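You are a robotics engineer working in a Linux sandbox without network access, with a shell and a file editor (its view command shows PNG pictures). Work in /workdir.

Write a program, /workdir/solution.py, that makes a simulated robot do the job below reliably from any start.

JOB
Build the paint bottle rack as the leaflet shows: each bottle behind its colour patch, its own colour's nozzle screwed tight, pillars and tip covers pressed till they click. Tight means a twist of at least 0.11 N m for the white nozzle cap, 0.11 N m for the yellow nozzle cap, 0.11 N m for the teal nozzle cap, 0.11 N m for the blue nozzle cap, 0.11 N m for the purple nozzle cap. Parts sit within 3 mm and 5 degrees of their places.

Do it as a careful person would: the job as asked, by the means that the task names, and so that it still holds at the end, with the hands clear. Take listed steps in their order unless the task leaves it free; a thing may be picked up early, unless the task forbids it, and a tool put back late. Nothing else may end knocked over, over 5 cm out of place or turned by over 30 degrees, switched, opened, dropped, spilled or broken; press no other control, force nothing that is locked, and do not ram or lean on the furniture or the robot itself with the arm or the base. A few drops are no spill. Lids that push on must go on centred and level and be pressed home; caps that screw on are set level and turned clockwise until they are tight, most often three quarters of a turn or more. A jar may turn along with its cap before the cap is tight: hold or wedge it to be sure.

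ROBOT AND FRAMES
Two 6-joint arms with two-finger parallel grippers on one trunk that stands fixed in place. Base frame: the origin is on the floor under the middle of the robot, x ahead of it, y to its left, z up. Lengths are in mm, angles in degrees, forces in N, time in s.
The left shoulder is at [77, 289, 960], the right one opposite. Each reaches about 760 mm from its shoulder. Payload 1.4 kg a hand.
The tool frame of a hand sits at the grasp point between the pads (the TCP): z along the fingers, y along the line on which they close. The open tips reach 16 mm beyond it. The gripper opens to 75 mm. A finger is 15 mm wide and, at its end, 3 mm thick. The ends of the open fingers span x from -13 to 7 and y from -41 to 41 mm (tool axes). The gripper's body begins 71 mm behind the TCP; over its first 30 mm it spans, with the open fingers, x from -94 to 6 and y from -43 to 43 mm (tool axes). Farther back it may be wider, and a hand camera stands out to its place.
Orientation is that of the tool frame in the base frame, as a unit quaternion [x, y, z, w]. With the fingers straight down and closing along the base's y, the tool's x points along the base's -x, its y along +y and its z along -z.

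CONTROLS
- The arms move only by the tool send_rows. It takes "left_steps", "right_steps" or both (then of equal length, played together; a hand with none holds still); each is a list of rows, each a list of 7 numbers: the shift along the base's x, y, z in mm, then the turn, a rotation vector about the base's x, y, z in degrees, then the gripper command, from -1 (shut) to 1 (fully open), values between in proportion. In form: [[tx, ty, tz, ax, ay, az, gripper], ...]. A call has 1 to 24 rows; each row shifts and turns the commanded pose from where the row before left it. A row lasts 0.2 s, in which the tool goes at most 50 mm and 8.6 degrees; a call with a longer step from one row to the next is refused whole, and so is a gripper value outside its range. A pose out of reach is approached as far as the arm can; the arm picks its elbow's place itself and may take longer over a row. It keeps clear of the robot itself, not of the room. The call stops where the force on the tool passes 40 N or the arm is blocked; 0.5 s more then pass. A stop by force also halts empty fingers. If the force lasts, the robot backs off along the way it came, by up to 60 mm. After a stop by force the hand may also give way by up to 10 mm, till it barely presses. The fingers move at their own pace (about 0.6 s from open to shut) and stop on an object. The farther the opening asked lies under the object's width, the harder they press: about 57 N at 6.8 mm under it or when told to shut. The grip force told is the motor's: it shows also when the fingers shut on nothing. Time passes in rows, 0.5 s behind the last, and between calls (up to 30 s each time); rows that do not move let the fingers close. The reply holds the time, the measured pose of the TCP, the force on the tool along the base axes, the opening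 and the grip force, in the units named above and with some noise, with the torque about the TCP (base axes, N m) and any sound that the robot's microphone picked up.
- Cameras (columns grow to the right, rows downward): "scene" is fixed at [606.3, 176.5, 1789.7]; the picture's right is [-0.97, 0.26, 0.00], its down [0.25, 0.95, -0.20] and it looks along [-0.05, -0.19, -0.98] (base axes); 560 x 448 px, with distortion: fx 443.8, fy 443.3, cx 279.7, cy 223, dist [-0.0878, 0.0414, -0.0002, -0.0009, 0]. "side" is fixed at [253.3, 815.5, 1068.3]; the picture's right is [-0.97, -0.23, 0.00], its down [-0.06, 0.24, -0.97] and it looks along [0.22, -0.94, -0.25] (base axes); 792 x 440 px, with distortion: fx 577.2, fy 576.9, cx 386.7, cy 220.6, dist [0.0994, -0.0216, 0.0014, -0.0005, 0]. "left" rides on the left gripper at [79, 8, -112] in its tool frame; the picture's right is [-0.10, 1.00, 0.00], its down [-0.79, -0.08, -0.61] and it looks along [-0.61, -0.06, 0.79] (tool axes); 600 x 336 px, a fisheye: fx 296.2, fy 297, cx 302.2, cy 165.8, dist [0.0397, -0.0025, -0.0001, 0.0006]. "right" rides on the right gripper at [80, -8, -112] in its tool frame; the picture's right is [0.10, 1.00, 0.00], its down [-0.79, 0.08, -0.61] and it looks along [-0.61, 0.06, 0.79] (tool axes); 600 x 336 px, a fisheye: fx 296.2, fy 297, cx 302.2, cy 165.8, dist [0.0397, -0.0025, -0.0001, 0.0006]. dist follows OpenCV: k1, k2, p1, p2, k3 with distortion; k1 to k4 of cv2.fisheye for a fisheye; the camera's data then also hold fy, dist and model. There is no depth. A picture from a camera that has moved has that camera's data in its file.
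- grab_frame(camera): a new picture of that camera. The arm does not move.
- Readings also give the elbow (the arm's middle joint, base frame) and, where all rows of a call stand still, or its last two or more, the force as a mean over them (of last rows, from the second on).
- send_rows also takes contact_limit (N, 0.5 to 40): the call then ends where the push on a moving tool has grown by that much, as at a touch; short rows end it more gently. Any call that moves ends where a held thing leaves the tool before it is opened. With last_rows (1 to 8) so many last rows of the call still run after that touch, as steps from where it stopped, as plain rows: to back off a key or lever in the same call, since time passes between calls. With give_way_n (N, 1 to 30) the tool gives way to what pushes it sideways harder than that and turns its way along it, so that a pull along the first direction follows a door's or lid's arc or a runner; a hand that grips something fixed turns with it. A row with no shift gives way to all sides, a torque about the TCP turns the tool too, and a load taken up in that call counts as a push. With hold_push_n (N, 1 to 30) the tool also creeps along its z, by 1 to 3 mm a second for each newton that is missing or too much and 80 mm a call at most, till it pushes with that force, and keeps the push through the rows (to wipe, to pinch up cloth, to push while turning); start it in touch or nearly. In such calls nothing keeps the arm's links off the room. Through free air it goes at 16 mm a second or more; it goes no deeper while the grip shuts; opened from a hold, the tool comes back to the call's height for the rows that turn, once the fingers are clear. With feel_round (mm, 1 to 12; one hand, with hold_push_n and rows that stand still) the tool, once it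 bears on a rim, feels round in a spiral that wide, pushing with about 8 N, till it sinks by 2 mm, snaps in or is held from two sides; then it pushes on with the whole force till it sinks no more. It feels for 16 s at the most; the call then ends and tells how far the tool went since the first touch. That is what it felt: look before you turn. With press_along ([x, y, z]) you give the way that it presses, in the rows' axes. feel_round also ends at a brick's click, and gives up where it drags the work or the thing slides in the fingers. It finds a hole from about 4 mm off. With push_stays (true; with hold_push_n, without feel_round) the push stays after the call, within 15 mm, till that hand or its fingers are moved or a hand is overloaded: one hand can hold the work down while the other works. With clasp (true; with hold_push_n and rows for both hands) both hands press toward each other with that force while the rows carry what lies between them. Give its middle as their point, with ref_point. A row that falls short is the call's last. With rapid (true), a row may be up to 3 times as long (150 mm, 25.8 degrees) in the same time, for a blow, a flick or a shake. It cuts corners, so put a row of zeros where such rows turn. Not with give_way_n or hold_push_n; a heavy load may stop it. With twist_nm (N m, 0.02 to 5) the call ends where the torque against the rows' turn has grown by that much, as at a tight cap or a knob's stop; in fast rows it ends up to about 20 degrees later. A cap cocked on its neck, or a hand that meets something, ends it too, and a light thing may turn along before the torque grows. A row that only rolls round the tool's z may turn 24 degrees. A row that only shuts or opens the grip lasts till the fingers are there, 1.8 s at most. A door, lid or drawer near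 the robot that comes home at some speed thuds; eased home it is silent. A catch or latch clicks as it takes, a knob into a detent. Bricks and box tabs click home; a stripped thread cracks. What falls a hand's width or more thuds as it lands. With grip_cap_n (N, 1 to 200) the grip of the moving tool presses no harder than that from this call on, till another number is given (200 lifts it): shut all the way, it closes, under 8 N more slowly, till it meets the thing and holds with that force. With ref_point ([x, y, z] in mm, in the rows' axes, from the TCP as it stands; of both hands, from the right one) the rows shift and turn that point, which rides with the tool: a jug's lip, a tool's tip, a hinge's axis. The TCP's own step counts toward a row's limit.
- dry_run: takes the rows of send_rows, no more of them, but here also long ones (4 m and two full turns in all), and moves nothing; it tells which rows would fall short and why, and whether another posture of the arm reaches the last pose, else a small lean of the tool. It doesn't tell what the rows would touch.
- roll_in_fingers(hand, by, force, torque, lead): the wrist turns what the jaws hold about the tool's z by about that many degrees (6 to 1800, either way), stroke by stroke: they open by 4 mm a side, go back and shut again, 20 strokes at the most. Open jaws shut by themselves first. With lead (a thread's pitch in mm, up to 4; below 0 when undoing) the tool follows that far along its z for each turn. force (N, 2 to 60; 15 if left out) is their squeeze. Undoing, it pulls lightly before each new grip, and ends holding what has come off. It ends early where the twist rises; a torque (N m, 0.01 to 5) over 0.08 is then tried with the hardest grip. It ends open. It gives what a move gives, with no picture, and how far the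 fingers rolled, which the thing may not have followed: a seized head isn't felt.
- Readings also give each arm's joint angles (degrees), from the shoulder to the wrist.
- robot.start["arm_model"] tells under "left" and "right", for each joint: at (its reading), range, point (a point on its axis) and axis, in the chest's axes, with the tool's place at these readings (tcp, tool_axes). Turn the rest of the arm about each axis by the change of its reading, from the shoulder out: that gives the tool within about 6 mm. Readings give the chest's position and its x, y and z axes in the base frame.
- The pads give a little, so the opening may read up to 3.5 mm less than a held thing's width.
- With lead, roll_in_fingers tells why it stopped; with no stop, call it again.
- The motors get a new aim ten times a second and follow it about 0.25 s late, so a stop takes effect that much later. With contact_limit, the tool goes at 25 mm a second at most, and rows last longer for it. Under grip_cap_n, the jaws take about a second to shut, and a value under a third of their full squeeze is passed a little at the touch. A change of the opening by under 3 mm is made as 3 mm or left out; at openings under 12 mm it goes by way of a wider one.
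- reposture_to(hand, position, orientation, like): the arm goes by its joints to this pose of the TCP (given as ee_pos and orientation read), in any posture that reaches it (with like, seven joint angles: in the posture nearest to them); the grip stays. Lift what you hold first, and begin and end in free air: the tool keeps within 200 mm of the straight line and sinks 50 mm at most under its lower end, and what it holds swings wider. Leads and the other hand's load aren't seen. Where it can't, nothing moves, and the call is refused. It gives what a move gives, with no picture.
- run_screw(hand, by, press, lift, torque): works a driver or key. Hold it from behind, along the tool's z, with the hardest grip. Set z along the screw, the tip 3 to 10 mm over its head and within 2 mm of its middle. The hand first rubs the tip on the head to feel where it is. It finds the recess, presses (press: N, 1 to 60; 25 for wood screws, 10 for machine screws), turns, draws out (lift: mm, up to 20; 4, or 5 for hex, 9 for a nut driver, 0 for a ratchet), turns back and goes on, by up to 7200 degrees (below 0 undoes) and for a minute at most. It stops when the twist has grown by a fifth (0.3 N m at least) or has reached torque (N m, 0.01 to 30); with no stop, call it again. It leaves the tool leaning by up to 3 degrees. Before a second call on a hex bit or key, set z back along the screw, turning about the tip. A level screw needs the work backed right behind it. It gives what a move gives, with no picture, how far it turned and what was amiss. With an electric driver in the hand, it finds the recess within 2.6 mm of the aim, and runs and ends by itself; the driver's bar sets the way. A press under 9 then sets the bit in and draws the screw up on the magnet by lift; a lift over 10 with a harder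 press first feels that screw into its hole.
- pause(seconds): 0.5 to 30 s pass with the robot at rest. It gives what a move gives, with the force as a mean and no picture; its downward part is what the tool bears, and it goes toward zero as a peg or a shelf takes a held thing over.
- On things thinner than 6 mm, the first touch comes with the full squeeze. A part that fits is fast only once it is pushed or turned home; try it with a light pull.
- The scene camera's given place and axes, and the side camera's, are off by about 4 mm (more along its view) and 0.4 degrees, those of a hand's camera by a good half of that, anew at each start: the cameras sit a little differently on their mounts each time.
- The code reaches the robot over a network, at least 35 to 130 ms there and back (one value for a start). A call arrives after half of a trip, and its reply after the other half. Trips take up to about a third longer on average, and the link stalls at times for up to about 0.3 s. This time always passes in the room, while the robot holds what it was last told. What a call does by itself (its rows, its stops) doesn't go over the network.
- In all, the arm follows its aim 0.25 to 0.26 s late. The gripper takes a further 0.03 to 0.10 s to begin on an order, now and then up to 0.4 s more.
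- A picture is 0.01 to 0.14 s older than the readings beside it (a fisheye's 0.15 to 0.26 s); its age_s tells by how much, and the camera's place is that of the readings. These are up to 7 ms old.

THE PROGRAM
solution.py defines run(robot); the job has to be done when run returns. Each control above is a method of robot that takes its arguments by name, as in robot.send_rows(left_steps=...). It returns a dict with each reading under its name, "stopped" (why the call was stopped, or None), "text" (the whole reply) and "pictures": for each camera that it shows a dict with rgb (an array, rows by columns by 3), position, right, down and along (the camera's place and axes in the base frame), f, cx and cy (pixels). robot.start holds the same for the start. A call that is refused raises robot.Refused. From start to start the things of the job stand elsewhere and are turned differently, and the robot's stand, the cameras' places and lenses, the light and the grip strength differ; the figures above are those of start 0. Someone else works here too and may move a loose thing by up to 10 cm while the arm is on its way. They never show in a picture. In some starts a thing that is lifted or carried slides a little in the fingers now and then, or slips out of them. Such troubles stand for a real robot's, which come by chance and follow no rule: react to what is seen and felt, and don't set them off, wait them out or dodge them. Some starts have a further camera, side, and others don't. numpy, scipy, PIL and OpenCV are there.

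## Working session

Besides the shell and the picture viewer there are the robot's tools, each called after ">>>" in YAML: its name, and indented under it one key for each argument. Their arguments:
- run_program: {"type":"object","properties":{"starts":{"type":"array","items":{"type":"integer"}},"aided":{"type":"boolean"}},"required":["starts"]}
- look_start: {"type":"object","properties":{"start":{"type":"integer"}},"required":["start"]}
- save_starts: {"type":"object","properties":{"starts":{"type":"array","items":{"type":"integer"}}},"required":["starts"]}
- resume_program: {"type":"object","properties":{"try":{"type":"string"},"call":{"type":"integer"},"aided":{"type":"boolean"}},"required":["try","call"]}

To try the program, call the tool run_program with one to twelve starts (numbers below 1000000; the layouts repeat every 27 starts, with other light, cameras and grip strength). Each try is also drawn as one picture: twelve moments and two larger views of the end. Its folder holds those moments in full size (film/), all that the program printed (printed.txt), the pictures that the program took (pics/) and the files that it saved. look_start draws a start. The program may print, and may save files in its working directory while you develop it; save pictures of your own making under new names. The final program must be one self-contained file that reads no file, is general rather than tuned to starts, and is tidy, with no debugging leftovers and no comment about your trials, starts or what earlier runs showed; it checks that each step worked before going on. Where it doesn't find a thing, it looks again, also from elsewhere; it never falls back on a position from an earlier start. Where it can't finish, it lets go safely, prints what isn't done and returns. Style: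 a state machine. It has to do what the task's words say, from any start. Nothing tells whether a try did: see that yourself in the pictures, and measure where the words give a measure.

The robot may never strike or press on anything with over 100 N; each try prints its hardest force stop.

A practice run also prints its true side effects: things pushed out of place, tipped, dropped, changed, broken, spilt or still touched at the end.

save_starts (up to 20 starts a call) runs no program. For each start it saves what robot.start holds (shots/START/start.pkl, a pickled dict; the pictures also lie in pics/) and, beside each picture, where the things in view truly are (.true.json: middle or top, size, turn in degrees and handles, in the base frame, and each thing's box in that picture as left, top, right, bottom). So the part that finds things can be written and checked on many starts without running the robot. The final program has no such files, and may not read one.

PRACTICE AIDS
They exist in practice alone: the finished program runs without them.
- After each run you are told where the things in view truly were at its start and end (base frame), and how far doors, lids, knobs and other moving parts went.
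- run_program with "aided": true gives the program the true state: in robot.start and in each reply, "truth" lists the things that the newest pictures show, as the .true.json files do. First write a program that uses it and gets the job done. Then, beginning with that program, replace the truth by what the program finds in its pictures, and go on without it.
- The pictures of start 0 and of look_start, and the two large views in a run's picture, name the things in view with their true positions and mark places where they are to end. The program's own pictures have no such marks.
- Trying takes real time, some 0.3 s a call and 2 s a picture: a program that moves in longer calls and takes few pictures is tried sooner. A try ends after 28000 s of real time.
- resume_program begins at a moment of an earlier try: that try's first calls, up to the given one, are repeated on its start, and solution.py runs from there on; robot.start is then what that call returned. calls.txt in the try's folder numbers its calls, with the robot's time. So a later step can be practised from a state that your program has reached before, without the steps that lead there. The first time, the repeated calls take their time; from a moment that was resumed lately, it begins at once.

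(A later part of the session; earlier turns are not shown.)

View /workdir/runs/037_start137/film.png

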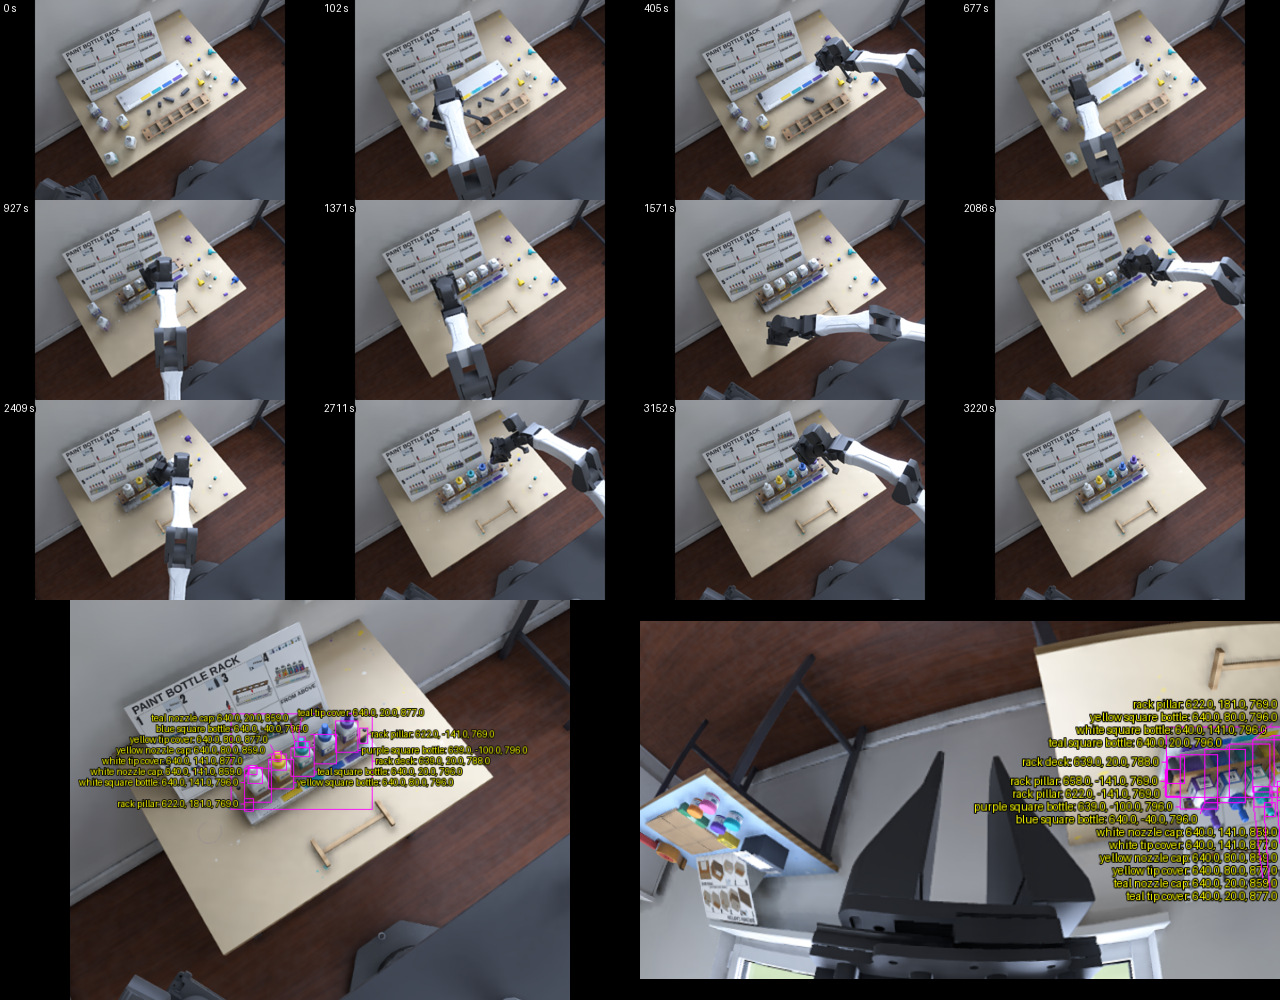

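```bash
cd /workdir && ls && ls dev dev/src && wc -l dev/src/* && ls runs | tail -20
```

```text
dev
pics
runs
shots
solution.py
start0
dev:
__pycache__
a1.py
a2.py
a3.py
a4.py
a5.py
a6.py
a7.py
a8.py
b1.py
b2.py
b3.py
b4.py
b5.py
b6.py
b7.py
b8.py
ba.pkl
ba.py
bench.pkl
build.py
c1.py
c2.py
c3.py
c4.py
calib.pkl
cam.py
col.py
d1.py
d2.py
d3.pkl
d3.py
d4.py
d5.py
d6.py
d7.py
d8.py
dumpviews.py
e1.py
e2.py
e3.py
e4.py
ed.py
exp.py
exp2.py
explore.py
explore2.py
f1.py
f2.py
f3.py
f4.py
f5.py
f6.py
g1.py
g2.py
g3.py
g4.py
groups.pkl
h1.py
h2.py
h3.py
h4.py
h5.py
i1.py
i2.py
i3.py
i4.py
i5.py
i6.py
i7.py
i8.py
j1.py
j2.py
j3.py
j4.py
j5.py
j6.py
j7.py
j8.py
j9.py
joined.py
k1.py
k2.py
k3.py
k4.py
k5.py
k6.py
kin.py
lay
lib.py
m.py
mkdev.py
montage.py
obs.pkl
old
rec.py
record.py
replay.py
s1.py
s2.py
seg.sh
src
t1.py
t10.py
t2.py
t3.py
t4.py
t5.py
t6.py
t7.py
t8.py
t9.py
trace.py
v
views.pkl
vis.py
vl.py
vm.py
vp.py
w1.py
w2.py
wrapper.py
x1.py

dev/src:
a_geometry.py
aa_belief.py
b_kinematics.py
c_arm.py
d_shapes.py
e_parts.py
f_sight.py
g_kinds.py
gg_table.py
h_plans.py
j_hands.py
k_fitting.py
m_job.py
   117 dev/src/a_geometry.py
    68 dev/src/aa_belief.py
   159 dev/src/b_kinematics.py
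   222 dev/src/c_arm.py
    95 dev/src/d_shapes.py
   203 dev/src/e_parts.py
   237 dev/src/f_sight.py
    86 dev/src/g_kinds.py
   239 dev/src/gg_table.py
   304 dev/src/h_plans.py
   245 dev/src/j_hands.py
   186 dev/src/k_fitting.py
   177 dev/src/m_job.py
  2338 total
035_start92
035_start94
035_start96
035_start97
035_start98
035_start99
036_start108
036_start110
036_start111
036_start113
036_start115
036_start116
036_start118
036_start119
037_start135
037_start137
037_start138
037_start140
037_start142
037_start143
```

```bash
cd /workdir && cat dev/src/m_job.py
```

```text
MOST_TROUBLES = 12


class Job:
    """The state machine: each state is a method that returns the next one, and any trouble leads to recover."""

    def __init__(self, robot):
        self.robot, self.hands = robot, Fitter(robot)
        self.table = table = self.hands.table
        base = table.base
        bottles, caps, covers = ({colour: table.of(kind, colour)[0] for colour in COLOURS} for kind in (BOTTLE, CAP, COVER))
        self.stages = [
            [Step(table.of(PILLAR), base, stud) for stud in STUDS[:2]],
            [Step(table.of(PILLAR), base, stud) for stud in STUDS[2:]],
            [Step([table.deck], base, PILLAR_BODY * UP)],
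            [Step([bottles[colour]], base, SLOTS[colour] * Y) for colour in COLOURS],
            [Step([caps[colour]], bottles[colour], CAP_SEAT * UP) for colour in COLOURS],
            [Step([covers[colour]], caps[colour], 30 * UP) for colour in COLOURS]]
        self.step, self.leg, self.arm = self.stages[0][0], None, self.hands.arms[0]

    def run(self, state):
        while state:
            try:
                state = state()
            except (Trouble, self.robot.Refused) as trouble:
                print(f"{state.__name__}: {trouble}")
                self.step.troubles += 4 if isinstance(trouble, Missing) else 1
                state = self.recover if self.step.troubles < MOST_TROUBLES + 6 else self.report

    def pending(self):
        """The steps of the first stage that is not complete."""
        return next(filter(None, ([step for step in stage if not step.is_done] for stage in self.stages)), [])

    def survey(self):
        self.hands.survey()
        for thing in self.table.things:
            if not thing.known:
                with contextlib.suppress(Missing):
                    self.hands.find(thing)
        return self.choose

    def choose(self):
        """Take the easiest of the steps that are due, or go on with the part that is under way."""
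        steps = sorted(self.pending(), key=lambda step: step is not self.step)
        if not steps:
            return self.finish
        self.step, plans = steps[0], []
        self.hands.look_over_table()
        for thing in [self.table.base] + self.table.of(BOTTLE):
            if thing.parent is None and thing.missed_since is not None:
                self.hands.find(thing)
        for step in steps:
            loose = [thing for thing in step.things if thing.parent is None]
            for thing in sorted(loose, key=lambda thing: (thing is not step.thing, np.linalg.norm(thing.centre - step.seat.p))):
                if thing.missed_since is not None:
                    self.step, step.thing = step, thing
                    return self.find
                if not plans or min(plan[0].cost for plan in plans) > 4 * LEG_COST:
                    leg = self.plan(step, thing)
                    plans += [(leg, step, thing)] if leg else []
        if not plans:
            return self.make_room
        self.leg, self.step, self.step.thing = min(plans, key=lambda plan: plan[0].cost)
        return self.take

    def plan(self, step, thing, *without):
        spots = self.table.free_spots(thing) if thing.kind is not DECK else []
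        return plan_leg(self.hands.arms, thing, step.seat, self.table.obstacles(thing, *without), spots, step.shunned)

    def make_room(self):
        """With no way to fit a part, look at it again from near by; after that, move a loose part that is in the way."""
        step, thing, table = self.step, self.step.thing, self.table

        def distance(point):
            return min(np.linalg.norm(point[:2] - place[:2]) for place in (thing.centre, step.seat.p))

        near = [other for kind in (BOTTLE, PILLAR, CAP, COVER) for other in table.of(kind)
                if other is not thing and other.known and other.parent is None and distance(other.centre) < 150]
        if step.troubles % 2:
            for other in sorted(near, key=lambda other: (self.plan(step, thing, other) is None, distance(other.centre))):
                spots = (spot for spot in table.free_spots(other) if distance(spot) > 120)
                self.leg = plan_move(self.hands.arms, other, table.obstacles(other), spots)
                if self.leg and step.troubles < MOST_TROUBLES:
                    step.troubles += 2
                    return self.take
        thing.missed_since = table.view_count + 1
        self.hands.find(thing)
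        raise Trouble(f"no way to fit the {thing}")

    def find(self):
        self.hands.find(self.step.thing)
        return self.choose

    def take(self):
        leg, self.arm = self.leg, self.leg.arm
        self.step.shunned.append(leg.take)
        self.hands.approach(leg)
        if not self.hands.confirm(leg.arm, leg.thing):
            self.step.shunned.pop()
            raise Trouble(f"the {leg.thing} is not as it was")
        self.hands.grasp(leg)
        self.hands.lift(leg.arm)
        return self.fit if leg.stop.is_seat else self.set_down

    def set_down(self):
        thing = self.leg.thing
        spots = itertools.chain([self.leg.stop.pose(thing.kind.middle)[:2]], self.table.free_spots(thing))
        self.hands.set_down(self.arm, spots, self.leg.give)
        self.step.shunned.pop()
        return self.choose

    def put_back(self):
        """Put a part down that could not be fitted or placed as planned."""
        thing = self.hands.load(self.arm)
        if thing.kind is DECK:
            self.hands.set_down(self.arm, [self.table.deck_rest[0].pose.p[:2]], self.leg.take)
        else:
            self.hands.set_down(self.arm, self.table.free_spots(thing), self.arm.pose)
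        return self.choose

    def fit(self):
        self.hands.fit(self.arm, self.step)
        return self.check

    def check(self):
        """See that the part sits in its place; if it does not, it is a loose part again."""
        step, thing, fit = self.step, self.step.thing, FITS[self.step.thing.kind]
        sits = self.hands.sits(self.arm, step)
        is_in = sits is not False or not thing.missed_since and np.linalg.norm(step.off.p[:2]) < 3
        if step.is_loose and is_in and step.presses < 2:
            return self.press_again
        if not (sits or sits is None and fit.clicks):
            thing.take_after(thing)
            step.presses = 0
            raise Trouble(f"the {thing} does not sit in its place")
        if thing.kind is CAP and step.local.p[2] > CAP_TIGHT:
            return self.screw
        step.is_done = True
        return self.choose

    def press_again(self):
        self.step.presses += 1
        self.arm = self.hands.press_again(self.step)
        return self.check

    def screw(self):
        self.arm = self.hands.screw(self.step)
        return self.check

    def recover(self):
        """Get the hands free and clear, and go on from what the table shows."""
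        for arm in self.hands.arms:
            self.hands.withdraw(arm)
            if self.hands.load(arm):
                self.arm = arm
                return self.put_back
        if self.step.troubles >= MOST_TROUBLES:
            return self.finish
        if not self.table.ground:
            return self.survey
        return self.choose if self.step.is_done or self.step.thing.parent is None else self.check

    def finish(self):
        for arm in self.hands.arms:
            self.hands.park(arm)
        return self.report

    def report(self):
        steps = list(itertools.chain(*self.stages))
        faults = [f"the {step.thing} is not fitted" for step in steps if not step.is_done]
        faults += [f"the {step.thing} was pressed but not heard to click" for step in steps if step.is_done and step.is_loose]
        print("Not done: " + "; ".join(faults) if faults else "The rack is built.")


def run(robot):
    job = Job(robot)
    job.run(job.survey)
```

```bash
cd /workdir && cat dev/src/j_hands.py dev/src/k_fitting.py
```

```text
SAFE_HEIGHT = TABLE + 150
FIRST_LOOKS = [(520, -30, 20, 15), (600, 0, 30, 30), (480, 0, 40, 5), (560, 60, 35, 20)]
SURVEY = {  # what to look at, from the middle of the base, and the azimuth, lean and distance of the look
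    "right": [(-160, -40, 0, -5, 330), (-70, -120, 65, 12, 330), (-20, 20, 25, 35, 330), (50, -240, 45, 18, 300),
              (80, -250, 0, 8, 300), (-100, -240, -45, 12, 300), (-100, -260, 0, -8, 300), (-60, -60, -15, 22, 350)],
    "left": [(-60, 30, -20, 15, 420), (-70, 120, -65, 12, 370), (-20, -20, -25, 35, 370), (50, 240, -45, 18, 340),
             (-100, 240, 45, 12, 340), (-100, 260, 0, -8, 340), (-60, 60, 15, 22, 390)]}


class Hands:
    """Looking, travelling, taking and setting down: what both arms do for every part."""

    def __init__(self, robot):
        self.robot, self.belief = robot, Belief()
        self.table = Table(self.belief)
        self.arms = [Arm(robot, self.belief, hand) for hand in SIDE]
        scene = robot.start["pictures"]["scene"]
        R = Rotation.from_matrix(np.transpose([scene["right"], scene["down"], scene["along"]])).as_matrix()
        self.scene_camera = Frame(self.belief, Pose(scene["position"], R), None, [3, 3, 5, 0.35, 0.35, 0.35])

    def other(self, arm):
        return self.arms[1 - self.arms.index(arm)]

    def nearest_arm(self, point):
        return self.arms[int(point[1] < 0)]

    def load(self, arm):
        """The part in an arm's hand, if any."""
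        return next((thing for thing in self.table.things if thing.parent is arm.model), None)

    def travel(self, arm, goal):
        thing = self.load(arm)
        if self.table.lacks_bottle and arm.pose.p[2] < SAFE_HEIGHT - 20:
            arm.rise(SAFE_HEIGHT - arm.pose.p[2])
        solids = self.table.obstacles(thing) + self.other(arm).solids()
        arm.follow(route(arm, goal, max(arm.opening, arm.asked_opening), solids, thing and thing.local(thing.corners())))
        arm.settle()

    def park(self, arm):
        side = SIDE[arm.hand]
        goal = Pose([250, 410 * side, 1020], hand_rotation(25 * side, 15))
        if np.linalg.norm(arm.pose.p - goal.p) > 40:
            self.travel(arm, goal)

    def picture(self, arm):
        picture = self.robot.grab_frame(camera=arm.hand)["pictures"][arm.hand]
        hulls = map(arm.model.camera.local.inv(), hand_hulls(arm.opening + (arm.grip == -1)))
        return self.table.add_view(picture, arm.model.camera, self.other(arm).solids(), hulls)

    def look(self, arm):
        """Measure the parts in a new picture of a hand's camera; tells which of them it shows.

        A picture in which much is amiss is taken a second time before it is believed.
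        """
        table = self.table
        shown, missing = table.observe(self.picture(arm))
        if table.base in missing or len(missing) > 1 + len(shown) // 3:
            table.views.pop()
            arm.settle()
            shown, missing = table.observe(self.picture(arm))
        self.follow_up(missing)
        return shown

    def look_over_table(self):
        picture = self.robot.grab_frame(camera="scene")["pictures"]["scene"]
        view = self.table.add_view(picture, self.scene_camera, self.arms[0].solids() + self.arms[1].solids())
        self.follow_up(self.table.observe(view)[1])

    def follow_up(self, missing):
        """Note which parts the last picture lacks, and search it for the loose ones."""
        table, before = self.table, self.table.base.pose
        for thing in missing:
            thing.missed_since = thing.missed_since or table.view_count
            if thing.parent is None:
                table.search(thing, 0.62)
        if np.linalg.norm(table.base.pose.p - before.p) > 8:
            raise Trouble("the rack has moved")

    def go_to_see(self, arm, target, azimuth, lean, distance):
        self.park(self.other(arm))
        goal = viewpoint(arm, target, azimuth, lean, distance, self.table.obstacles() + self.other(arm).solids())
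        arm.asked_opening = 75.0
        self.travel(arm, goal)

    def see_fingers(self, arm, view):
        """Learn from the outline of the open fingers how the camera sits on the hand."""
        match = Match([view], fingers_shape(), arm.pose, self.belief.between(arm.model, view.frame), [], True)
        if match.support > 0.6 and arm.opening > 74:
            self.belief.update(arm.model, view.frame, 0.2 * match.information, 0.2 * match.pull)

    def survey(self):
        """Look at the table from many sides, which also teaches the errors of both arms, and find the parts."""
        table = self.table
        for arm in self.arms:
            arm.resync()
        for (x, y, azimuth, lean), arm in itertools.product(FIRST_LOOKS, self.arms[::-1]):
            if not table.base.known:
                self.go_to_see(arm, np.array([x, -SIDE[arm.hand] * y, TABLE]), -SIDE[arm.hand] * azimuth, lean, 420)
                view = self.picture(arm)
                table.find_base(view)
                table.observe(view)
        if not table.base.known:
            raise Trouble("the base is nowhere to be seen")
        for arm in self.arms[::-1]:
            for x, y, *way in SURVEY[arm.hand]:
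                with contextlib.suppress(Trouble):
                    self.go_to_see(arm, table.base.pose.p + [x, y, -12], *way)
                    self.look(arm)
                    self.see_fingers(arm, table.views[-1])
            self.park(arm)
        self.look_over_table()
        table.search_all()
        table.ground = [thing.centre[:2] for thing in table.things if thing.known]

    def find(self, thing):
        """Look for a part from one place after another, first where it was or where its like are."""
        table = self.table
        alike = [other.centre for other in table.of(thing.kind) if other.known and other.parent is None]
        centre = thing.centre if thing.seen_in else np.mean(alike or [table.base.pose.p], 0)
        targets = table.base.pose.p + np.transpose(lattice((-220, -80, 80), (-300, -170, 0, 170, 300), [-12]))
        targets = [centre] * 2 + sorted(targets, key=lambda target: np.linalg.norm(target - centre))
        if not thing.known and table.search(thing, 0.6):
            return
        for count, target in enumerate(targets):
            arm = self.nearest_arm(target)
            with contextlib.suppress(Trouble):
                azimuth = heading(target - shoulder(arm.hand)) + (25, -25, 0)[table.view_count % 3]
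                self.go_to_see(arm, np.r_[target[:2], TABLE], azimuth, -5, 330 if thing.kind is BOTTLE else 275)
                self.look(arm)
                if thing.missed_since is None or count and table.search(thing, 0.6 if count < 5 else 0.53):
                    return
        raise Missing(f"the {thing} is nowhere to be seen")

    def confirm(self, arm, thing):
        """Look at a loose part from near by; tells whether it is about where and as it was thought to be."""
        table, before, seen_in = self.table, thing.pose, thing.seen_in
        thing.loosen(0.7)
        self.look(arm)
        if thing.seen_in == seen_in and not thing.missed_since:
            thing.missed_since = table.view_count
            if not table.search(thing, 0.55) and table.view_count - seen_in < 3:
                thing.missed_since = None
        if thing.missed_since:
            table.lose(thing)
        elif thing.kind in (PILLAR, COVER):
            table.check_way(thing)
        return thing.known and np.linalg.norm(before.p - thing.pose.p) < 12 and angle_between(before.R[:, 2], thing.pose.R[:, 2]) < 12

    def approach(self, leg):
        self.park(self.other(leg.arm))
        leg.arm.asked_opening = HOLDS[leg.thing.kind].openings[leg.hold]
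        self.travel(leg.arm, leg.take.shifted(HOVER * UP))

    def grasp(self, leg):
        """Lower the open fingers round a part and close them on it."""
        thing, arm, holds = leg.thing, leg.arm, HOLDS[leg.thing.kind]
        goal, opening = like(thing, holds.tools[leg.hold], leg.take), holds.openings[leg.hold]
        if pose_costs(arm, goal[None], opening - 3, self.table.obstacles(thing), HOVER, 0.6, 1.5)[0] == np.inf:
            raise Trouble(f"no room to take the {thing}")
        tips = Pose(TIP), goal @ Pose(TIP)
        arm.move(goal.shifted(12 * UP), step=12, rest=0)
        arm.line_up(*tips, [0.2, 0.2, 0.2], 10, 1.2)
        arm.lower(*tips)
        if np.linalg.norm(arm.miss(*tips)[0][:3]) > 3.5:
            arm.line_up(*tips, [0.2, 0.2, 0.2], 0, 1.5)
        if np.linalg.norm(arm.miss(*tips)[0][:3]) > 6:
            raise Trouble(f"the fingers do not get to the {thing}")
        held, is_askew = arm.pose.inv() @ thing.pose, leg.hold >= holds.straight
        arm.set_opening(0, 15 if is_askew else holds.squeeze)
        is_square = abs(arm.opening + 1 - 2 * thing.kind.radius) < (1.5 if is_askew else 3)
        if not (is_square or is_askew and 2 < arm.opening < opening - 5):
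            thing.loosen(3)
            raise Trouble(f"the fingers did not close on the {thing}")
        thing.put(arm.pose @ (centred(held, thing.kind, thing.pose.inv() @ goal) if is_square else held), 1, arm.model)
        arm.held_width = arm.opening

    def lift(self, arm):
        holds = HOLDS[self.load(arm).kind]
        arm.weight = holds.weight
        arm.rise(max(HOVER, holds.rise))
        self.see_load(arm)

    def see_load(self, arm):
        """Measure how a part sits in the fingers; it may have slid."""
        thing = self.load(arm)
        if not arm.is_holding:
            raise Trouble(f"the {thing} has slipped from the fingers")
        self.look(arm)

    def let_go(self, arm, rise):
        arm.weight = 0.0
        arm.relax()
        arm.set_opening(min(arm.opening + 10, 75))
        arm.rise(rise)

    def set_down(self, arm, spots, wish):
        """Put the held part on the table, to be taken again in another way."""
        thing, table = self.load(arm), self.table
        goal = resting_place(arm, thing, spots, wish, table.obstacles(thing))
        self.travel(arm, goal.shifted(30 * UP))
        self.see_load(arm)
        goal = resting_place(arm, thing, [(goal @ thing.local)(thing.kind.middle)[:2]], goal, table.obstacles(thing))
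        if thing.kind is not DECK and gaps((goal @ thing.local)(thing.corners()[None]), table.solids(thing))[0] < 8:
            raise Trouble(f"something is where the {thing} was to go")
        arm.move(goal.shifted(8 * UP), step=10, rest=0)
        arm.line_up(thing.local, goal @ thing.local, [0.3, 0.3, 0.1], 7, 2.0)
        arm.lower(Pose(), goal.shifted(-0.7 * UP))
        thing.put(thing.kind.settled(thing.pose), 2.5)
        thing.rests_since = table.view_count + 1
        self.let_go(arm, HOVER)
        self.look(arm)
        if thing.seen_in < table.view_count:
            table.lose(thing)

    def withdraw(self, arm):
        """Take a hand up and away from whatever it touches; a part that it no longer holds is lost."""
        thing = self.load(arm)
        if thing and arm.is_holding:
            arm.relax()
            arm.rise(HOLDS[thing.kind].rise)
            return
        if thing:
            self.table.lose(thing)
        if arm.grip == -1:
            self.let_go(arm, HOVER)
        elif arm.pose.p[2] < TABLE + 160:
            arm.rise(30)


def like(thing, hold, planned):
    """The tool's pose for a hold, turned about a round part's axis so as to stay near the one planned."""
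    tools = thing.pose @ spin(np.arange(0, 360, thing.kind.period or 1)) @ hold
    return tools[(tools.R * planned.R).sum((1, 2)).argmax()]


def centred(held, kind, hold):
    """A part's pose in the tool once the fingers have closed on it and squared it up."""
    grip = hold(TIP) * [0, kind is DECK, 1]
    if kind.period:
        across = held.R[:, abs(held.R[1]).argmax()]
        R = swing(across, Y * np.sign(across[1]))
    else:
        R = swing(held.R[:, 2], held.R[:, 2] * [1, 0, 1])
    held = held.turned(R, held(grip))
    return held.shifted(-held(grip)[1] * Y)
CAP_SEAT, CAP_TIGHT, CAP_LEAD = 99.5, 95.0, 3.0
TIGHT_TWIST = 0.2
GAP = 7.0
OFFSETS = [(0, 0), (0, 0), (2.5, 0), (-2.5, 0), (0, 2), (0, -2), (4.5, 0), (-4.5, 0)]  # away from the camera, and across


class Fit:
    """How a kind of part goes in.

    The heights above its seat are those at which it first touches, below which it has caught its place and is worth
    a firmer push, and below which it is in. The play is how far it may then seem to stand aside; the weights are those
    of its turns when lining up.
    """

    def __init__(self, heights, play, weights, clicks):
        (self.touch, self.caught, self.inside), self.play, self.weights, self.clicks = heights, play, weights, clicks


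FITS = {PILLAR: Fit((11.5, 10.8, 8.7), 5.5, [0.15, 0.15, 0], True), DECK: Fit((11.8, 10.5, 7.5), 5.5, [0.8, 0.3, 2.8], False),
        BOTTLE: Fit((50.0, 48.5, 45.0), 12, [0.3, 0.3, 0.5], False), CAP: Fit((9.3, 7.5, 5.5), 7, [0.15, 0.15, 0], False),
        COVER: Fit((12.5, 0.0, 4.5), 5.5, [0.15, 0.15, 0], True)}


class Step:
    """One part to be fitted: the parts that will do, what it goes on, and where on that."""

    def __init__(self, things, parent, place):
        self.things, self.parent, self.local = things, parent, Pose(place)
        self.thing, self.is_done, self.is_loose = things[0], False, False
        self.troubles, self.presses, self.shunned = 0, 0, []

    @property
    def seat(self):
        return self.parent.pose @ self.local

    @property
    def off(self):
        """The part's pose from its seat."""
        return self.seat.inv() @ self.thing.pose


class Fitter(Hands):
    """Putting parts in their places."""

    def offer(self, arm, step):
        """Bring the held part over its seat; tells the turn about the seat's axis that suits the arm."""
        thing, holds = step.thing, HOLDS[step.thing.kind]
        spins = spin(np.arange(0, 360, thing.kind.period or 5))
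        tools = step.seat @ spins @ thing.local.inv()
        costs = fitting_costs(arm, holds, tools, self.table.obstacles(thing), 3, 2)
        if costs.min() == np.inf:
            raise Trouble(f"the {thing} cannot be fitted as it is held")
        self.travel(arm, tools[costs.argmin()].shifted((FITS[thing.kind].touch + GAP + 12) * UP))
        return spins[costs.argmin()]

    def aim(self, arm, step, turned, offset):
        """Line the held part up just over its first touch, till a picture shows that it is."""
        thing, fit = step.thing, FITS[step.thing.kind]
        for count in range(6):
            self.see_load(arm)
            if thing.missed_since:
                raise Trouble(f"the {thing} does not show in the fingers")
            goal = (step.seat @ turned).shifted(fit.touch * UP + offset)
            if not arm.correction(thing.local, goal, fit.weights, GAP, 0.8 + 0.1 * count).any():
                break
            if np.linalg.norm(goal.p + GAP * UP - thing.pose.p) > 7:
                arm.move((goal @ thing.local.inv()).shifted((GAP + 2) * UP), step=8, rest=0)
            arm.line_up(thing.local, goal, fit.weights, GAP, 0.55)
        return goal

    def enter(self, arm, step):
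        """Lower the held part till it goes in; after a miss, try again a little aside."""
        thing, fit, turned = step.thing, FITS[step.thing.kind], self.offer(arm, step)
        for offset in OFFSETS:
            goal = self.aim(arm, step, turned, about(2, arm.azimuth)[:, :2] @ offset * (fit.play / 5.5) ** 0.5)
            arm.dip(thing.local, goal, 4)
            for force in (3, 8):
                arm.press(goal.shifted(-8 * UP) @ thing.local.inv(), thing.local.p, force)
                self.table.base.loosen(0.5)
                step.parent.loosen(0.7)
                self.see_load(arm)
                aside, height = np.linalg.norm(step.off.p[:2]), step.off.p[2]
                if arm.has_clicked or height < fit.inside and aside < fit.play:
                    return turned
                if height > fit.caught or aside > fit.play:
                    break
            arm.relax()
            arm.rise(goal.p[2] + GAP + 2 - thing.pose.p[2])
        raise Trouble(f"the {thing} does not go in")

    def push(self, arm, step, turned):
        """Push the held part harder and harder, till it clicks or is down, the wrist is at its limit, or the hand strays."""
        thing, clicks = step.thing, FITS[step.thing.kind].clicks
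        seated, most = step.seat @ turned @ thing.local.inv(), min(arm.most_force(thing.local.p), 31)
        if thing.kind is BOTTLE:
            arm.move(seated.shifted(3 * UP), step=8, is_free=False)
        for force in np.r_[7:most - 1:3, most] if clicks else (2, 4, 7):
            if arm.has_clicked or np.linalg.norm(step.off.p[:2]) > 15 or step.off.p[2] < (-15 if clicks else 1):
                break
            arm.press(seated, thing.local.p, force)

    def press_home(self, arm, step, turned):
        """Push a part that has entered its place down and let go of it; only one that sticks high up is drawn out again."""
        with contextlib.suppress(Trouble):
            self.push(arm, step, turned)
        if step.off.p[2] > 12 and not arm.has_clicked:
            raise Trouble(f"the {step.thing} does not go home")
        step.is_loose = FITS[step.thing.kind].clicks and not arm.has_clicked
        step.thing.put(step.seat @ turned, 2, step.parent)
        self.table.base.loosen(1.5)
        step.parent.loosen(1)
        self.let_go(arm, HOLDS[step.thing.kind].rise)

    def fit(self, arm, step):
        arm.has_clicked = False
        self.press_home(arm, step, self.enter(arm, step))

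    def press_again(self, step):
        """Take a part that has not clicked with a steeper hand, which can push harder."""
        leg = plan_press(self.arms, step.thing, self.table.obstacles(step.thing))
        self.approach(leg)
        self.look(leg.arm)
        self.grasp(leg)
        leg.arm.has_clicked = False
        self.press_home(leg.arm, step, spin(heading(step.off.R[:, 0])))
        return leg.arm

    def sits(self, arm, step):
        """Whether a part sits in its place; None if no picture tells, even from farther off."""
        thing = step.thing
        for azimuth in (None, 0, 30, -30):
            if azimuth is not None:
                self.go_to_see(arm, thing.centre, heading(thing.centre - shoulder(arm.hand)) + azimuth, 35, 240)
            is_shown = thing in self.look(arm)
            if is_shown and np.linalg.norm(step.off.p) < 2.7 and angle_between(step.off.R[:, 2], UP) < 4:
                return True
        return False if is_shown or thing.missed_since else None

    def stroke(self, arm, cap, lean, start, end, force, **options):
        """Grip a cap at one azimuth and turn it toward another; tells the clockwise angle made and whether a twist ended it."""
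        back = np.linspace(arm.azimuth, start, 2 + int(abs(start - arm.azimuth) / 7))[1:]
        arm.follow(arm.model.joints(stroke_tools(cap, back, lean)), rest=2)
        self.look(arm)
        arm.line_up(Pose(TIP), stroke_tools(cap, start, lean) @ Pose(TIP), [0.1, 0.1, 0.02], 0, 1.5)
        arm.set_opening(0, force)
        if abs(arm.opening + 1 - 2 * CAP.radius) > 3:
            raise Trouble(f"the fingers did not close on the {cap}")
        before = arm.azimuth
        azimuths = np.linspace(before, before + end - start, 3 + int(abs(end - start) / 7))[1:]
        is_stopped = arm.follow(arm.model.joints(stroke_tools(cap, azimuths, lean)), is_free=False, **options)
        angle = before - arm.azimuth
        cap.parent.loosen(2)
        self.table.base.loosen(0.7)
        arm.set_opening(STROKE_OPENING)
        return angle, is_stopped

    def screw(self, step):
        """Turn a seated cap clockwise till two strokes in a row meet the twist of a tight cap, then square its bottle up."""
        cap, bottle = step.thing, step.parent
        arm, lean, azimuths = stroke_plan(self.arms, cap, self.table.obstacles(cap, bottle))
        middle = azimuths[len(azimuths) // 2]
        self.park(self.other(arm))
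        arm.asked_opening = STROKE_OPENING
        self.travel(arm, stroke_tools(cap, middle, lean).shifted(25 * UP))
        self.look(arm)
        arm.move(stroke_tools(cap, middle, lean), step=8, rest=0)
        turned, stops = 0.0, 0
        while stops < 2:
            if turned > 1500:
                raise Trouble(f"the {cap} does not get tight")
            force = 24 + max(turned - 800, 0) / 40
            angle, is_stopped = self.stroke(arm, cap, lean, middle if stops else azimuths[0], azimuths[-1], force, twist_nm=TIGHT_TWIST)
            turned += angle
            stops = is_stopped * (1 + stops * (angle < 35))
            cap.put(bottle.pose @ Pose(max(cap.local.p[2] - CAP_LEAD * angle / 360, CAP_TIGHT) * UP), 0.6, bottle)
        step.local = Pose(CAP_TIGHT * UP)
        for _ in range(2):
            self.look(arm)
            askew = wrap(heading(bottle.local.R[:, 0]), 90)
            if askew > -2.5:
                break
            self.stroke(arm, cap, lean, arm.azimuth, arm.azimuth - askew, 15)
            bottle.put(bottle.pose @ spin(-askew), 1.5, bottle.parent)
        cap.loosen(2)
        arm.rise(25)
        return arm
```

```bash
cd /workdir && cat dev/src/c_arm.py; cat dev/seg.sh
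```

```text
class Trouble(Exception):
    """A step did not work out; the state machine decides what to do next."""


class Missing(Trouble):
    """A part was looked for all over the table."""


class Arm:
    """Moves one arm along true poses, allowing for the friction in its soft joints."""

    def __init__(self, robot, belief, hand):
        self.robot, self.hand = robot, hand
        self.model = ArmModel(belief, hand)
        self.command, self.bias = read_joints(robot.start, hand), np.zeros(6)
        self.weight = self.turned_since_anchor = 0.0
        self.asked_opening = self.held_width = 75.0
        self.has_clicked = False
        self.read(robot.start)

    @property
    def q(self):
        return self.model.q

    @property
    def pose(self):
        return self.model.pose

    @property
    def opening(self):
        return self.reply[self.hand + "_grip_width"]

    @property
    def grip(self):
        return float(np.clip(self.asked_opening / 37.5 - 1, -1, 1))

    @property
    def is_holding(self):
        return self.grip == -1 and self.opening > 0.5 * self.held_width

    @property
    def azimuth(self):
        return wrap(heading(self.pose.R[:, 1]) - 90)

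    def read(self, reply):
        self.reply, q = reply, read_joints(reply, self.hand)
        self.model.stand(q, STIFFNESS * (self.command - q))
        self.has_clicked |= bool(re.search(r"heard:.*(snap|click)", reply["text"]))
        return reply

    def rows(self, rows, **options):
        """Send rows; tells whether a twist that was asked for ended them. Any other stop is a trouble."""
        for i in range(0, len(rows), 24):
            reply = self.read(self.robot.send_rows(**{self.hand + "_steps": rows[i:i + 24]}, **options))
            stopped = reply["stopped"] or "out of reach" in reply["text"] and "out of reach"
            if stopped:
                self.resync()
                if "twist_nm" not in options or "torque" not in stopped:
                    raise Trouble(stopped)
                return True
        return False

    def still(self, count):
        return [[0.0] * 6 + [self.grip]] * count

    def drive(self, commands, rest=1, **options):
        """Send joint commands, one to a row, and then rest; a stretched arm swings for longer."""
        rows = []
        for q in np.clip(commands, JOINT_RANGE[:, 0] + 0.5, JOINT_RANGE[:, 1] - 0.5):
            for parts in itertools.count(1):
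                poses = forward(self.hand, np.linspace(self.command, q, parts + 1))
                steps = np.array([poses[i].to(poses[i + 1]) for i in range(parts)])
                if (np.linalg.norm(steps.reshape(-1, 2, 3), axis=2) < [48, 8.4]).all():
                    break
            rows += [step + [self.grip] for step in steps.tolist()]
            self.turned_since_anchor += abs(q - self.command).max()
            self.command = q
        return self.rows(rows + self.still(rest and rest + 4 * int(self.command[2] < 60)), **options)

    def anchor(self):
        """Give the command outright, since the small errors of many rows add up."""
        tool, self.turned_since_anchor = forward(self.hand, self.command), 0.0
        with contextlib.suppress(self.robot.Refused):
            self.read(self.robot.reposture_to(hand=self.hand, position=tool.p.tolist(), like=self.reply[self.hand + "_joint angles"],
                                              orientation=Rotation.from_matrix(tool.R).as_quat().tolist()))

    def resync(self):
        """Put the command where the arm stands."""
        self.settle()
        self.command = self.q
        self.anchor()

    def settle(self):
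        for _ in range(6):
            before = self.q
            self.read(self.robot.pause(seconds=0.5))
            if abs(self.q - before).max() < 0.15:
                break

    def spring(self, q, force, point=(0, 0, 0)):
        """How far the command has to lie beyond the joints for a force at a point of the tool."""
        J = jacobian(self.hand, q, forward(self.hand, q)(point))
        return np.degrees(J[:3].T @ force) / 1000 / STIFFNESS

    def aim(self, q, way):
        """The command that brings each joint to q from the given way; way 0 leaves it at rest."""
        return q + self.bias + way * FRICTION + self.model.lost_motion(way) + self.spring(q, self.weight * UP)

    def relax(self):
        self.drive([self.aim(self.q, 0)], rest=0)

    def follow(self, path, rest=1, is_free=True, **options):
        """Go along joint readings, one to a row. In free air, learn from how far the joints trail their command."""
        commands, anchor, way = [], self.q, np.zeros(6)
        went_far = np.ptp(np.vstack([self.q, path]), axis=0) > 0.8
        for q in path:
            moving = abs(q - anchor) > 0.12
            way, anchor = np.where(moving, np.sign(q - anchor), way), np.where(moving, q, anchor)
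            commands.append(self.aim(q, way))
        if self.drive(commands, rest, **options):
            return True
        if is_free and rest and self.turned_since_anchor > 25:
            self.anchor()
            self.settle()
        self.model.stand(self.q, self.model.strain, way * went_far)
        if is_free and rest:
            excess = self.command - self.aim(self.q, way)
            self.bias = np.clip(self.bias + 0.2 * went_far * np.clip(excess, -0.6, 0.6), -0.6, 0.6)
            if (abs(self.command - self.q) > FRICTION + 1.8).any():
                self.resync()
        return False

    def move(self, goal, step=25.0, **options):
        """Go along a straight line of the tool."""
        start = self.pose
        way = start.to(goal)
        count = 1 + int(max(np.linalg.norm(way[:3]) / step, np.linalg.norm(way[3:]) / 6))
        shares = np.outer(np.arange(1, count + 1) / count, way)
        path = self.model.joints(Pose(start.p + shares[:, :3], turn(shares[:, 3:]) @ start.R))
        if joint_margin(path[-1]) < 0.5:
            raise Trouble("out of reach")
        self.follow(path, **options)

    def rise(self, height):
        """Go straight up, and on with the shoulder alone where the arm is too short; friction alone may get a short rise stopped."""
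        top = self.pose.shifted(height * UP)
        for is_last in (False, False, True):
            path = [self.q]
            for drop in np.arange(0, max(top.p[2] - self.pose.p[2], 1), 10)[::-1]:
                q, last = self.model.joints(top.shifted(-drop * UP)), path[-1]
                if freedom(q) < min(freedom(last), 5):
                    q = last + SHOULDER * (top.p[2] - drop - self.model.tools(last).p[2]) / jacobian(self.hand, last)[2, 1]
                path.append(q)
            with contextlib.suppress(*[] if is_last else [Trouble]):
                self.follow(path[1:], rest=2)
                return

    def miss(self, held, goal):
        """How far a frame that rides with the tool is from the goal, and how each joint changes that."""
        nominal = forward(self.hand, self.q)
        J = jacobian(self.hand, self.q, nominal(held.p))
        return (self.pose @ held).to(goal), np.kron(np.eye(2), self.pose.R @ nominal.R.T) @ J

    def correction(self, held, goal, weights, gap, tolerance):
        """The turns of as few joints as may be, after which the shoulder alone can lower a held frame through the gap onto the goal."""
        miss, J = self.miss(held, goal)
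        weights = np.r_[1, 1, 1, weights]
        A, b = J * weights[:, None], miss * weights
        for joints, allowed in (([1], tolerance), ([1, 3, 4, 5], 0.7 * tolerance), (range(6), np.inf)):
            need = np.zeros(6)
            need[joints] = np.linalg.solve(A[:, joints].T @ A[:, joints] + 0.02 * np.eye(len(joints)), A[:, joints].T @ b)
            if np.linalg.norm(A @ need - b) < allowed:
                break
        need[1] += gap / J[2, 1]
        effect = np.linalg.norm(A - np.outer(A[:, 1], A[:, 1] @ A) / (A[:, 1] @ A[:, 1]), axis=0)
        effect[1] = 0.5 * tolerance * abs(J[2, 1]) / max(0.5 * gap, 2)
        return need * (abs(need) * effect > 0.5 * tolerance)

    def line_up(self, *target):
        """Inch the joints till no correction is needed."""
        extra, last = np.zeros(6), np.zeros(6)
        for _ in range(10):
            need = self.correction(*target)
            way = np.sign(need)
            if not way.any():
                break
            extra, before = np.where(way == last, extra, 0), self.q
            self.drive([self.aim(self.q + need + way * extra, way)])
            extra, last = np.where(way * (self.q - before) < 0.08, extra + 0.15, 0), way

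    def dip(self, held, goal, beyond):
        """Move a held frame with the shoulder alone, to the goal's height and some way beyond."""
        miss, J = self.miss(held, goal)
        angles = np.linspace(0, (miss[2] - beyond) / J[2, 1], 2 + int(abs(miss[2] - beyond) / 3))[1:]
        self.drive([self.aim(self.q + angle * SHOULDER, np.sign(angle) * SHOULDER) for angle in angles])

    def lower(self, held, goal):
        """Bring a held frame to the goal's height with the shoulder alone."""
        for attempt in range(5):
            if -1.2 < self.miss(held, goal)[0][2] < 2.2:
                break
            self.dip(held, goal, 0.6 * attempt - 0.6)

    def most_force(self, point):
        """The hardest push down on a point of the tool under which the wrist does not count as blocked."""
        return 21.0 / abs(self.spring(self.q, UP, point)[3])

    def press(self, goal, point, force):
        """Aim at the goal and push down on a point of the tool with this force, without leaning the hand."""
        q = self.model.joints(goal)
        push = 1.07 * self.spring(q, -force * UP, point)
        self.drive(np.linspace(self.command, self.aim(q, np.tanh(push) / 2) + push, 4)[1:], rest=2)

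    def set_opening(self, width, force=200):
        self.asked_opening = width
        self.rows(self.still(1), grip_cap_n=force)

    def solids(self):
        origins = chain(self.hand, self.q)[0]
        links = [Solid(Pose((a + b) / 2, swing(UP, b - a)), [50, 50, np.linalg.norm(b - a) / 2 + 40], True)
                 for a, b in (origins[1:3], origins[2:4])]
        return links + [box(-94, 100, -50, 50, -240, 16).at(self.pose)]
#!/bin/bash
# seg.sh RUN t0 t1 [width]
awk -v a=$2 -v b=$3 '{if($1+0==$1&&$1!="")t=$1} t>=a&&t<=b' /workdir/runs/$1/log.txt | grep -v 'RECOVER' | sed 's/  */ /g; s/ [0-9.]*s$//; s/\[ /[/g' | cut -c1-${4:-150}
```

```bash
cd /workdir && grep -n "heard\|click\|snap" runs/037_start140/log.txt | cut -c1-200; dev/seg.sh 037_start140 2060 2200 170 | head -120
```

```text
66:  208    read ['heard: snap']
93:  258    read ['heard: snap']
124:  320    read ['heard: snap']
166:  415    read ['heard: snap']
801: 1995    read ['heard: snap']
830: 2053    read ['heard: snap']
860: 2106    read ['heard: snap']
924: 2248    read ['heard: snap']
951: 2294    read ['heard: snap']
960:Not done: the teal cover was pressed but not heard to click
 2068 #231 seen 15 bas:87/98 [0.2 0. 0.4] pil:L26/48 tcap:62/86 [0. 0. -0.] tcov:42/42 [-0.3 0.1 -0. ]
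 2072 line_up [-9.3 1.4 -12.1 0.4 2.8 0.1]
 2073 lower [0.4 0.2 0.9 0.1 0.3 0.1]
 2074 set_opening 0 -> 12.7 50.0N
 2078 #232 seen 15 bas:81/90 [-0.2 0. -0.2] dec:L38/60 pil:L26/48 tcap:69/86 [-0. 0.1 -0.1] ycap:L30/48 tcov:L22/22 [2.1 0.3 -1.6]
 2078 FIT teal cover cpu 167 
 2086 #233 seen 11 pil:L19/21 tcap:63/72 [-0.1 -0. -0. ] tcov:16/22 [0.5 0.3 -0. ]
 2086 see_load off [0.8 1.5 31.4]
 2090 line_up [-1.2 -0.9 -9.1 0.1 0.2 0. ]
 2090 #234 seen 11 tcap:75/87 [-0. 0. -0.] tcov:17/22 [0.5 0.4 -0. ]
 2090 see_load off [1.1 -1.6 21.5]
 2093 press 3 [-3.5 4.4 0.8] F[-0.7 0. 3.8]
 2093 #235 seen 11 tcap:L56/67 [-1.2 -1. -0.3] tcov:L16/20 [0.5 0.3 0.8]
 2093 see_load off [-1.4 1.6 1.1]
 2095 press 7.0 [3.9 -4.9 0.5] F[4.2 3.7 7.5]
 2097 press 10.0 [3.9 -3.6 -0.9] F[3.4 2.4 10.3]
 2099 press 13.0 [3.5 -2.5 -1.6] F[1.6 1.3 13.3]
 2100 press 16.0 [2.6 -0.3 -3.7] F[1.6 1.4 15. ]
 2102 press 19.0 [2.8 -0.2 -3.7] F[1.5 3.1 17.2]
 2104 press 21.62053350750513 [3. 0.2 -5.6] F[3.2 3.1 19.5]
 2106 read ['heard: snap']
 2106 set_opening 23 -> 22.8 0.1N
 2110 CHECK teal cover cpu 168 
 2110 #236 seen 11 tcap:39/51 [0.8 0.5 0.5] tcov:38/42 [0.5 0.4 -0. ]
 2110 sits True [0.2 -0.2 0.1] tilt 0.3
 2110 PRESS_AGAIN teal cover cpu 168 
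 2110 plan_press left -25/22 2.6
 2126 #237 seen 13 bas:26/26 [0.9 0.4 0.2] tcap:47/51 [1. 0.3 -0.1] tcov:23/38 [0.3 0.3 -0.2]
 2129 line_up [-1. -0.2 -12.8 -0.1 0. 0. ]
 2132 lower [0.6 -1.6 0.9 -1. -1.3 0. ]
 2133 set_opening 0 -> 13.2 50.3N
 2135 press 7 [1. -1.1 -0.1] F[5.1 -3.1 10.5]
 2138 press 10 [0.8 -1.1 0.3] F[4.3 -3.3 12.9]
 2140 press 13 [0.7 -1.2 0.4] F[4.1 -1.5 16.1]
 2142 press 16 [0.7 -1. 0.6] F[3. -1. 18.2]
 2145 press 19 [1.3 -0.7 0.4] F[0.1 0.9 21.4]
 2147 press 22 [2.4 0.8 -1.2] F[-1.8 0.5 22.1]
 2149 press 25 [3.2 1.6 -4.3] F[-4. 2.5 24.6]
 2150 press 28 [3.3 2. -6.4] F[-1.2 1.2 27.5]
 2152 press 31 [3.2 2.1 -6.1] F[-2.2 1. 30.8]
 2154 set_opening 23 -> 23.0 0.0N
 2159 CHECK teal cover cpu 169 
 2159 #238 seen 14 bas:37/37 [0.1 -0.7 0.2] dec:L19/33 tcap:50/52 [1. 0.6 0.6] tcov:28/38 [-0. 0.3 -0.2]
 2159 sits True [0.3 0. -0.1] tilt 0.5
 2159 PRESS_AGAIN teal cover cpu 169 
 2159 plan_press left -25/22 2.7
 2163 #239 seen 13 bas:33/33 [0.1 -0.3 0.2] dec:L21/33 tcap:52/52 [-0.1 0.1 0.1] tcov:25/38 [-0.1 0.1 -0. ]
 2167 line_up [-1.7 0.6 -8. -0.4 0.1 -0.1]
 2177 lower [-0.4 -0.1 -3.2 -0.8 -0.4 -0.1]
 2178 set_opening 0 -> 13.2 50.2N
 2180 press 7 [0.7 -0.3 -0.2] F[4.1 -3.6 11.2]
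 2183 press 10 [0.8 -0.3 -0.1] F[1.3 -1.1 11.2]
 2185 press 13 [0.9 -0.2 0.2] F[-2. 0.3 13.6]
 2188 press 16 [1.1 -0.2 0.3] F[-4.9 3. 15.2]
 2190 press 19 [1.2 -0.2 0.3] F[0.3 0.2 20.5]
 2193 press 22 [2.3 1.6 -1.1] F[-2. 2. 21.9]
 2194 press 25 [3. 2.5 -4.7] F[-3.9 2.4 23. ]
 2196 press 28 [3.4 3. -6.4] F[-3.2 1.5 26.9]
 2198 press 31 [3.1 3.1 -6. ] F[2.7 -1.8 32.8]
 2200 set_opening 23 -> 23.0 0.1N
```

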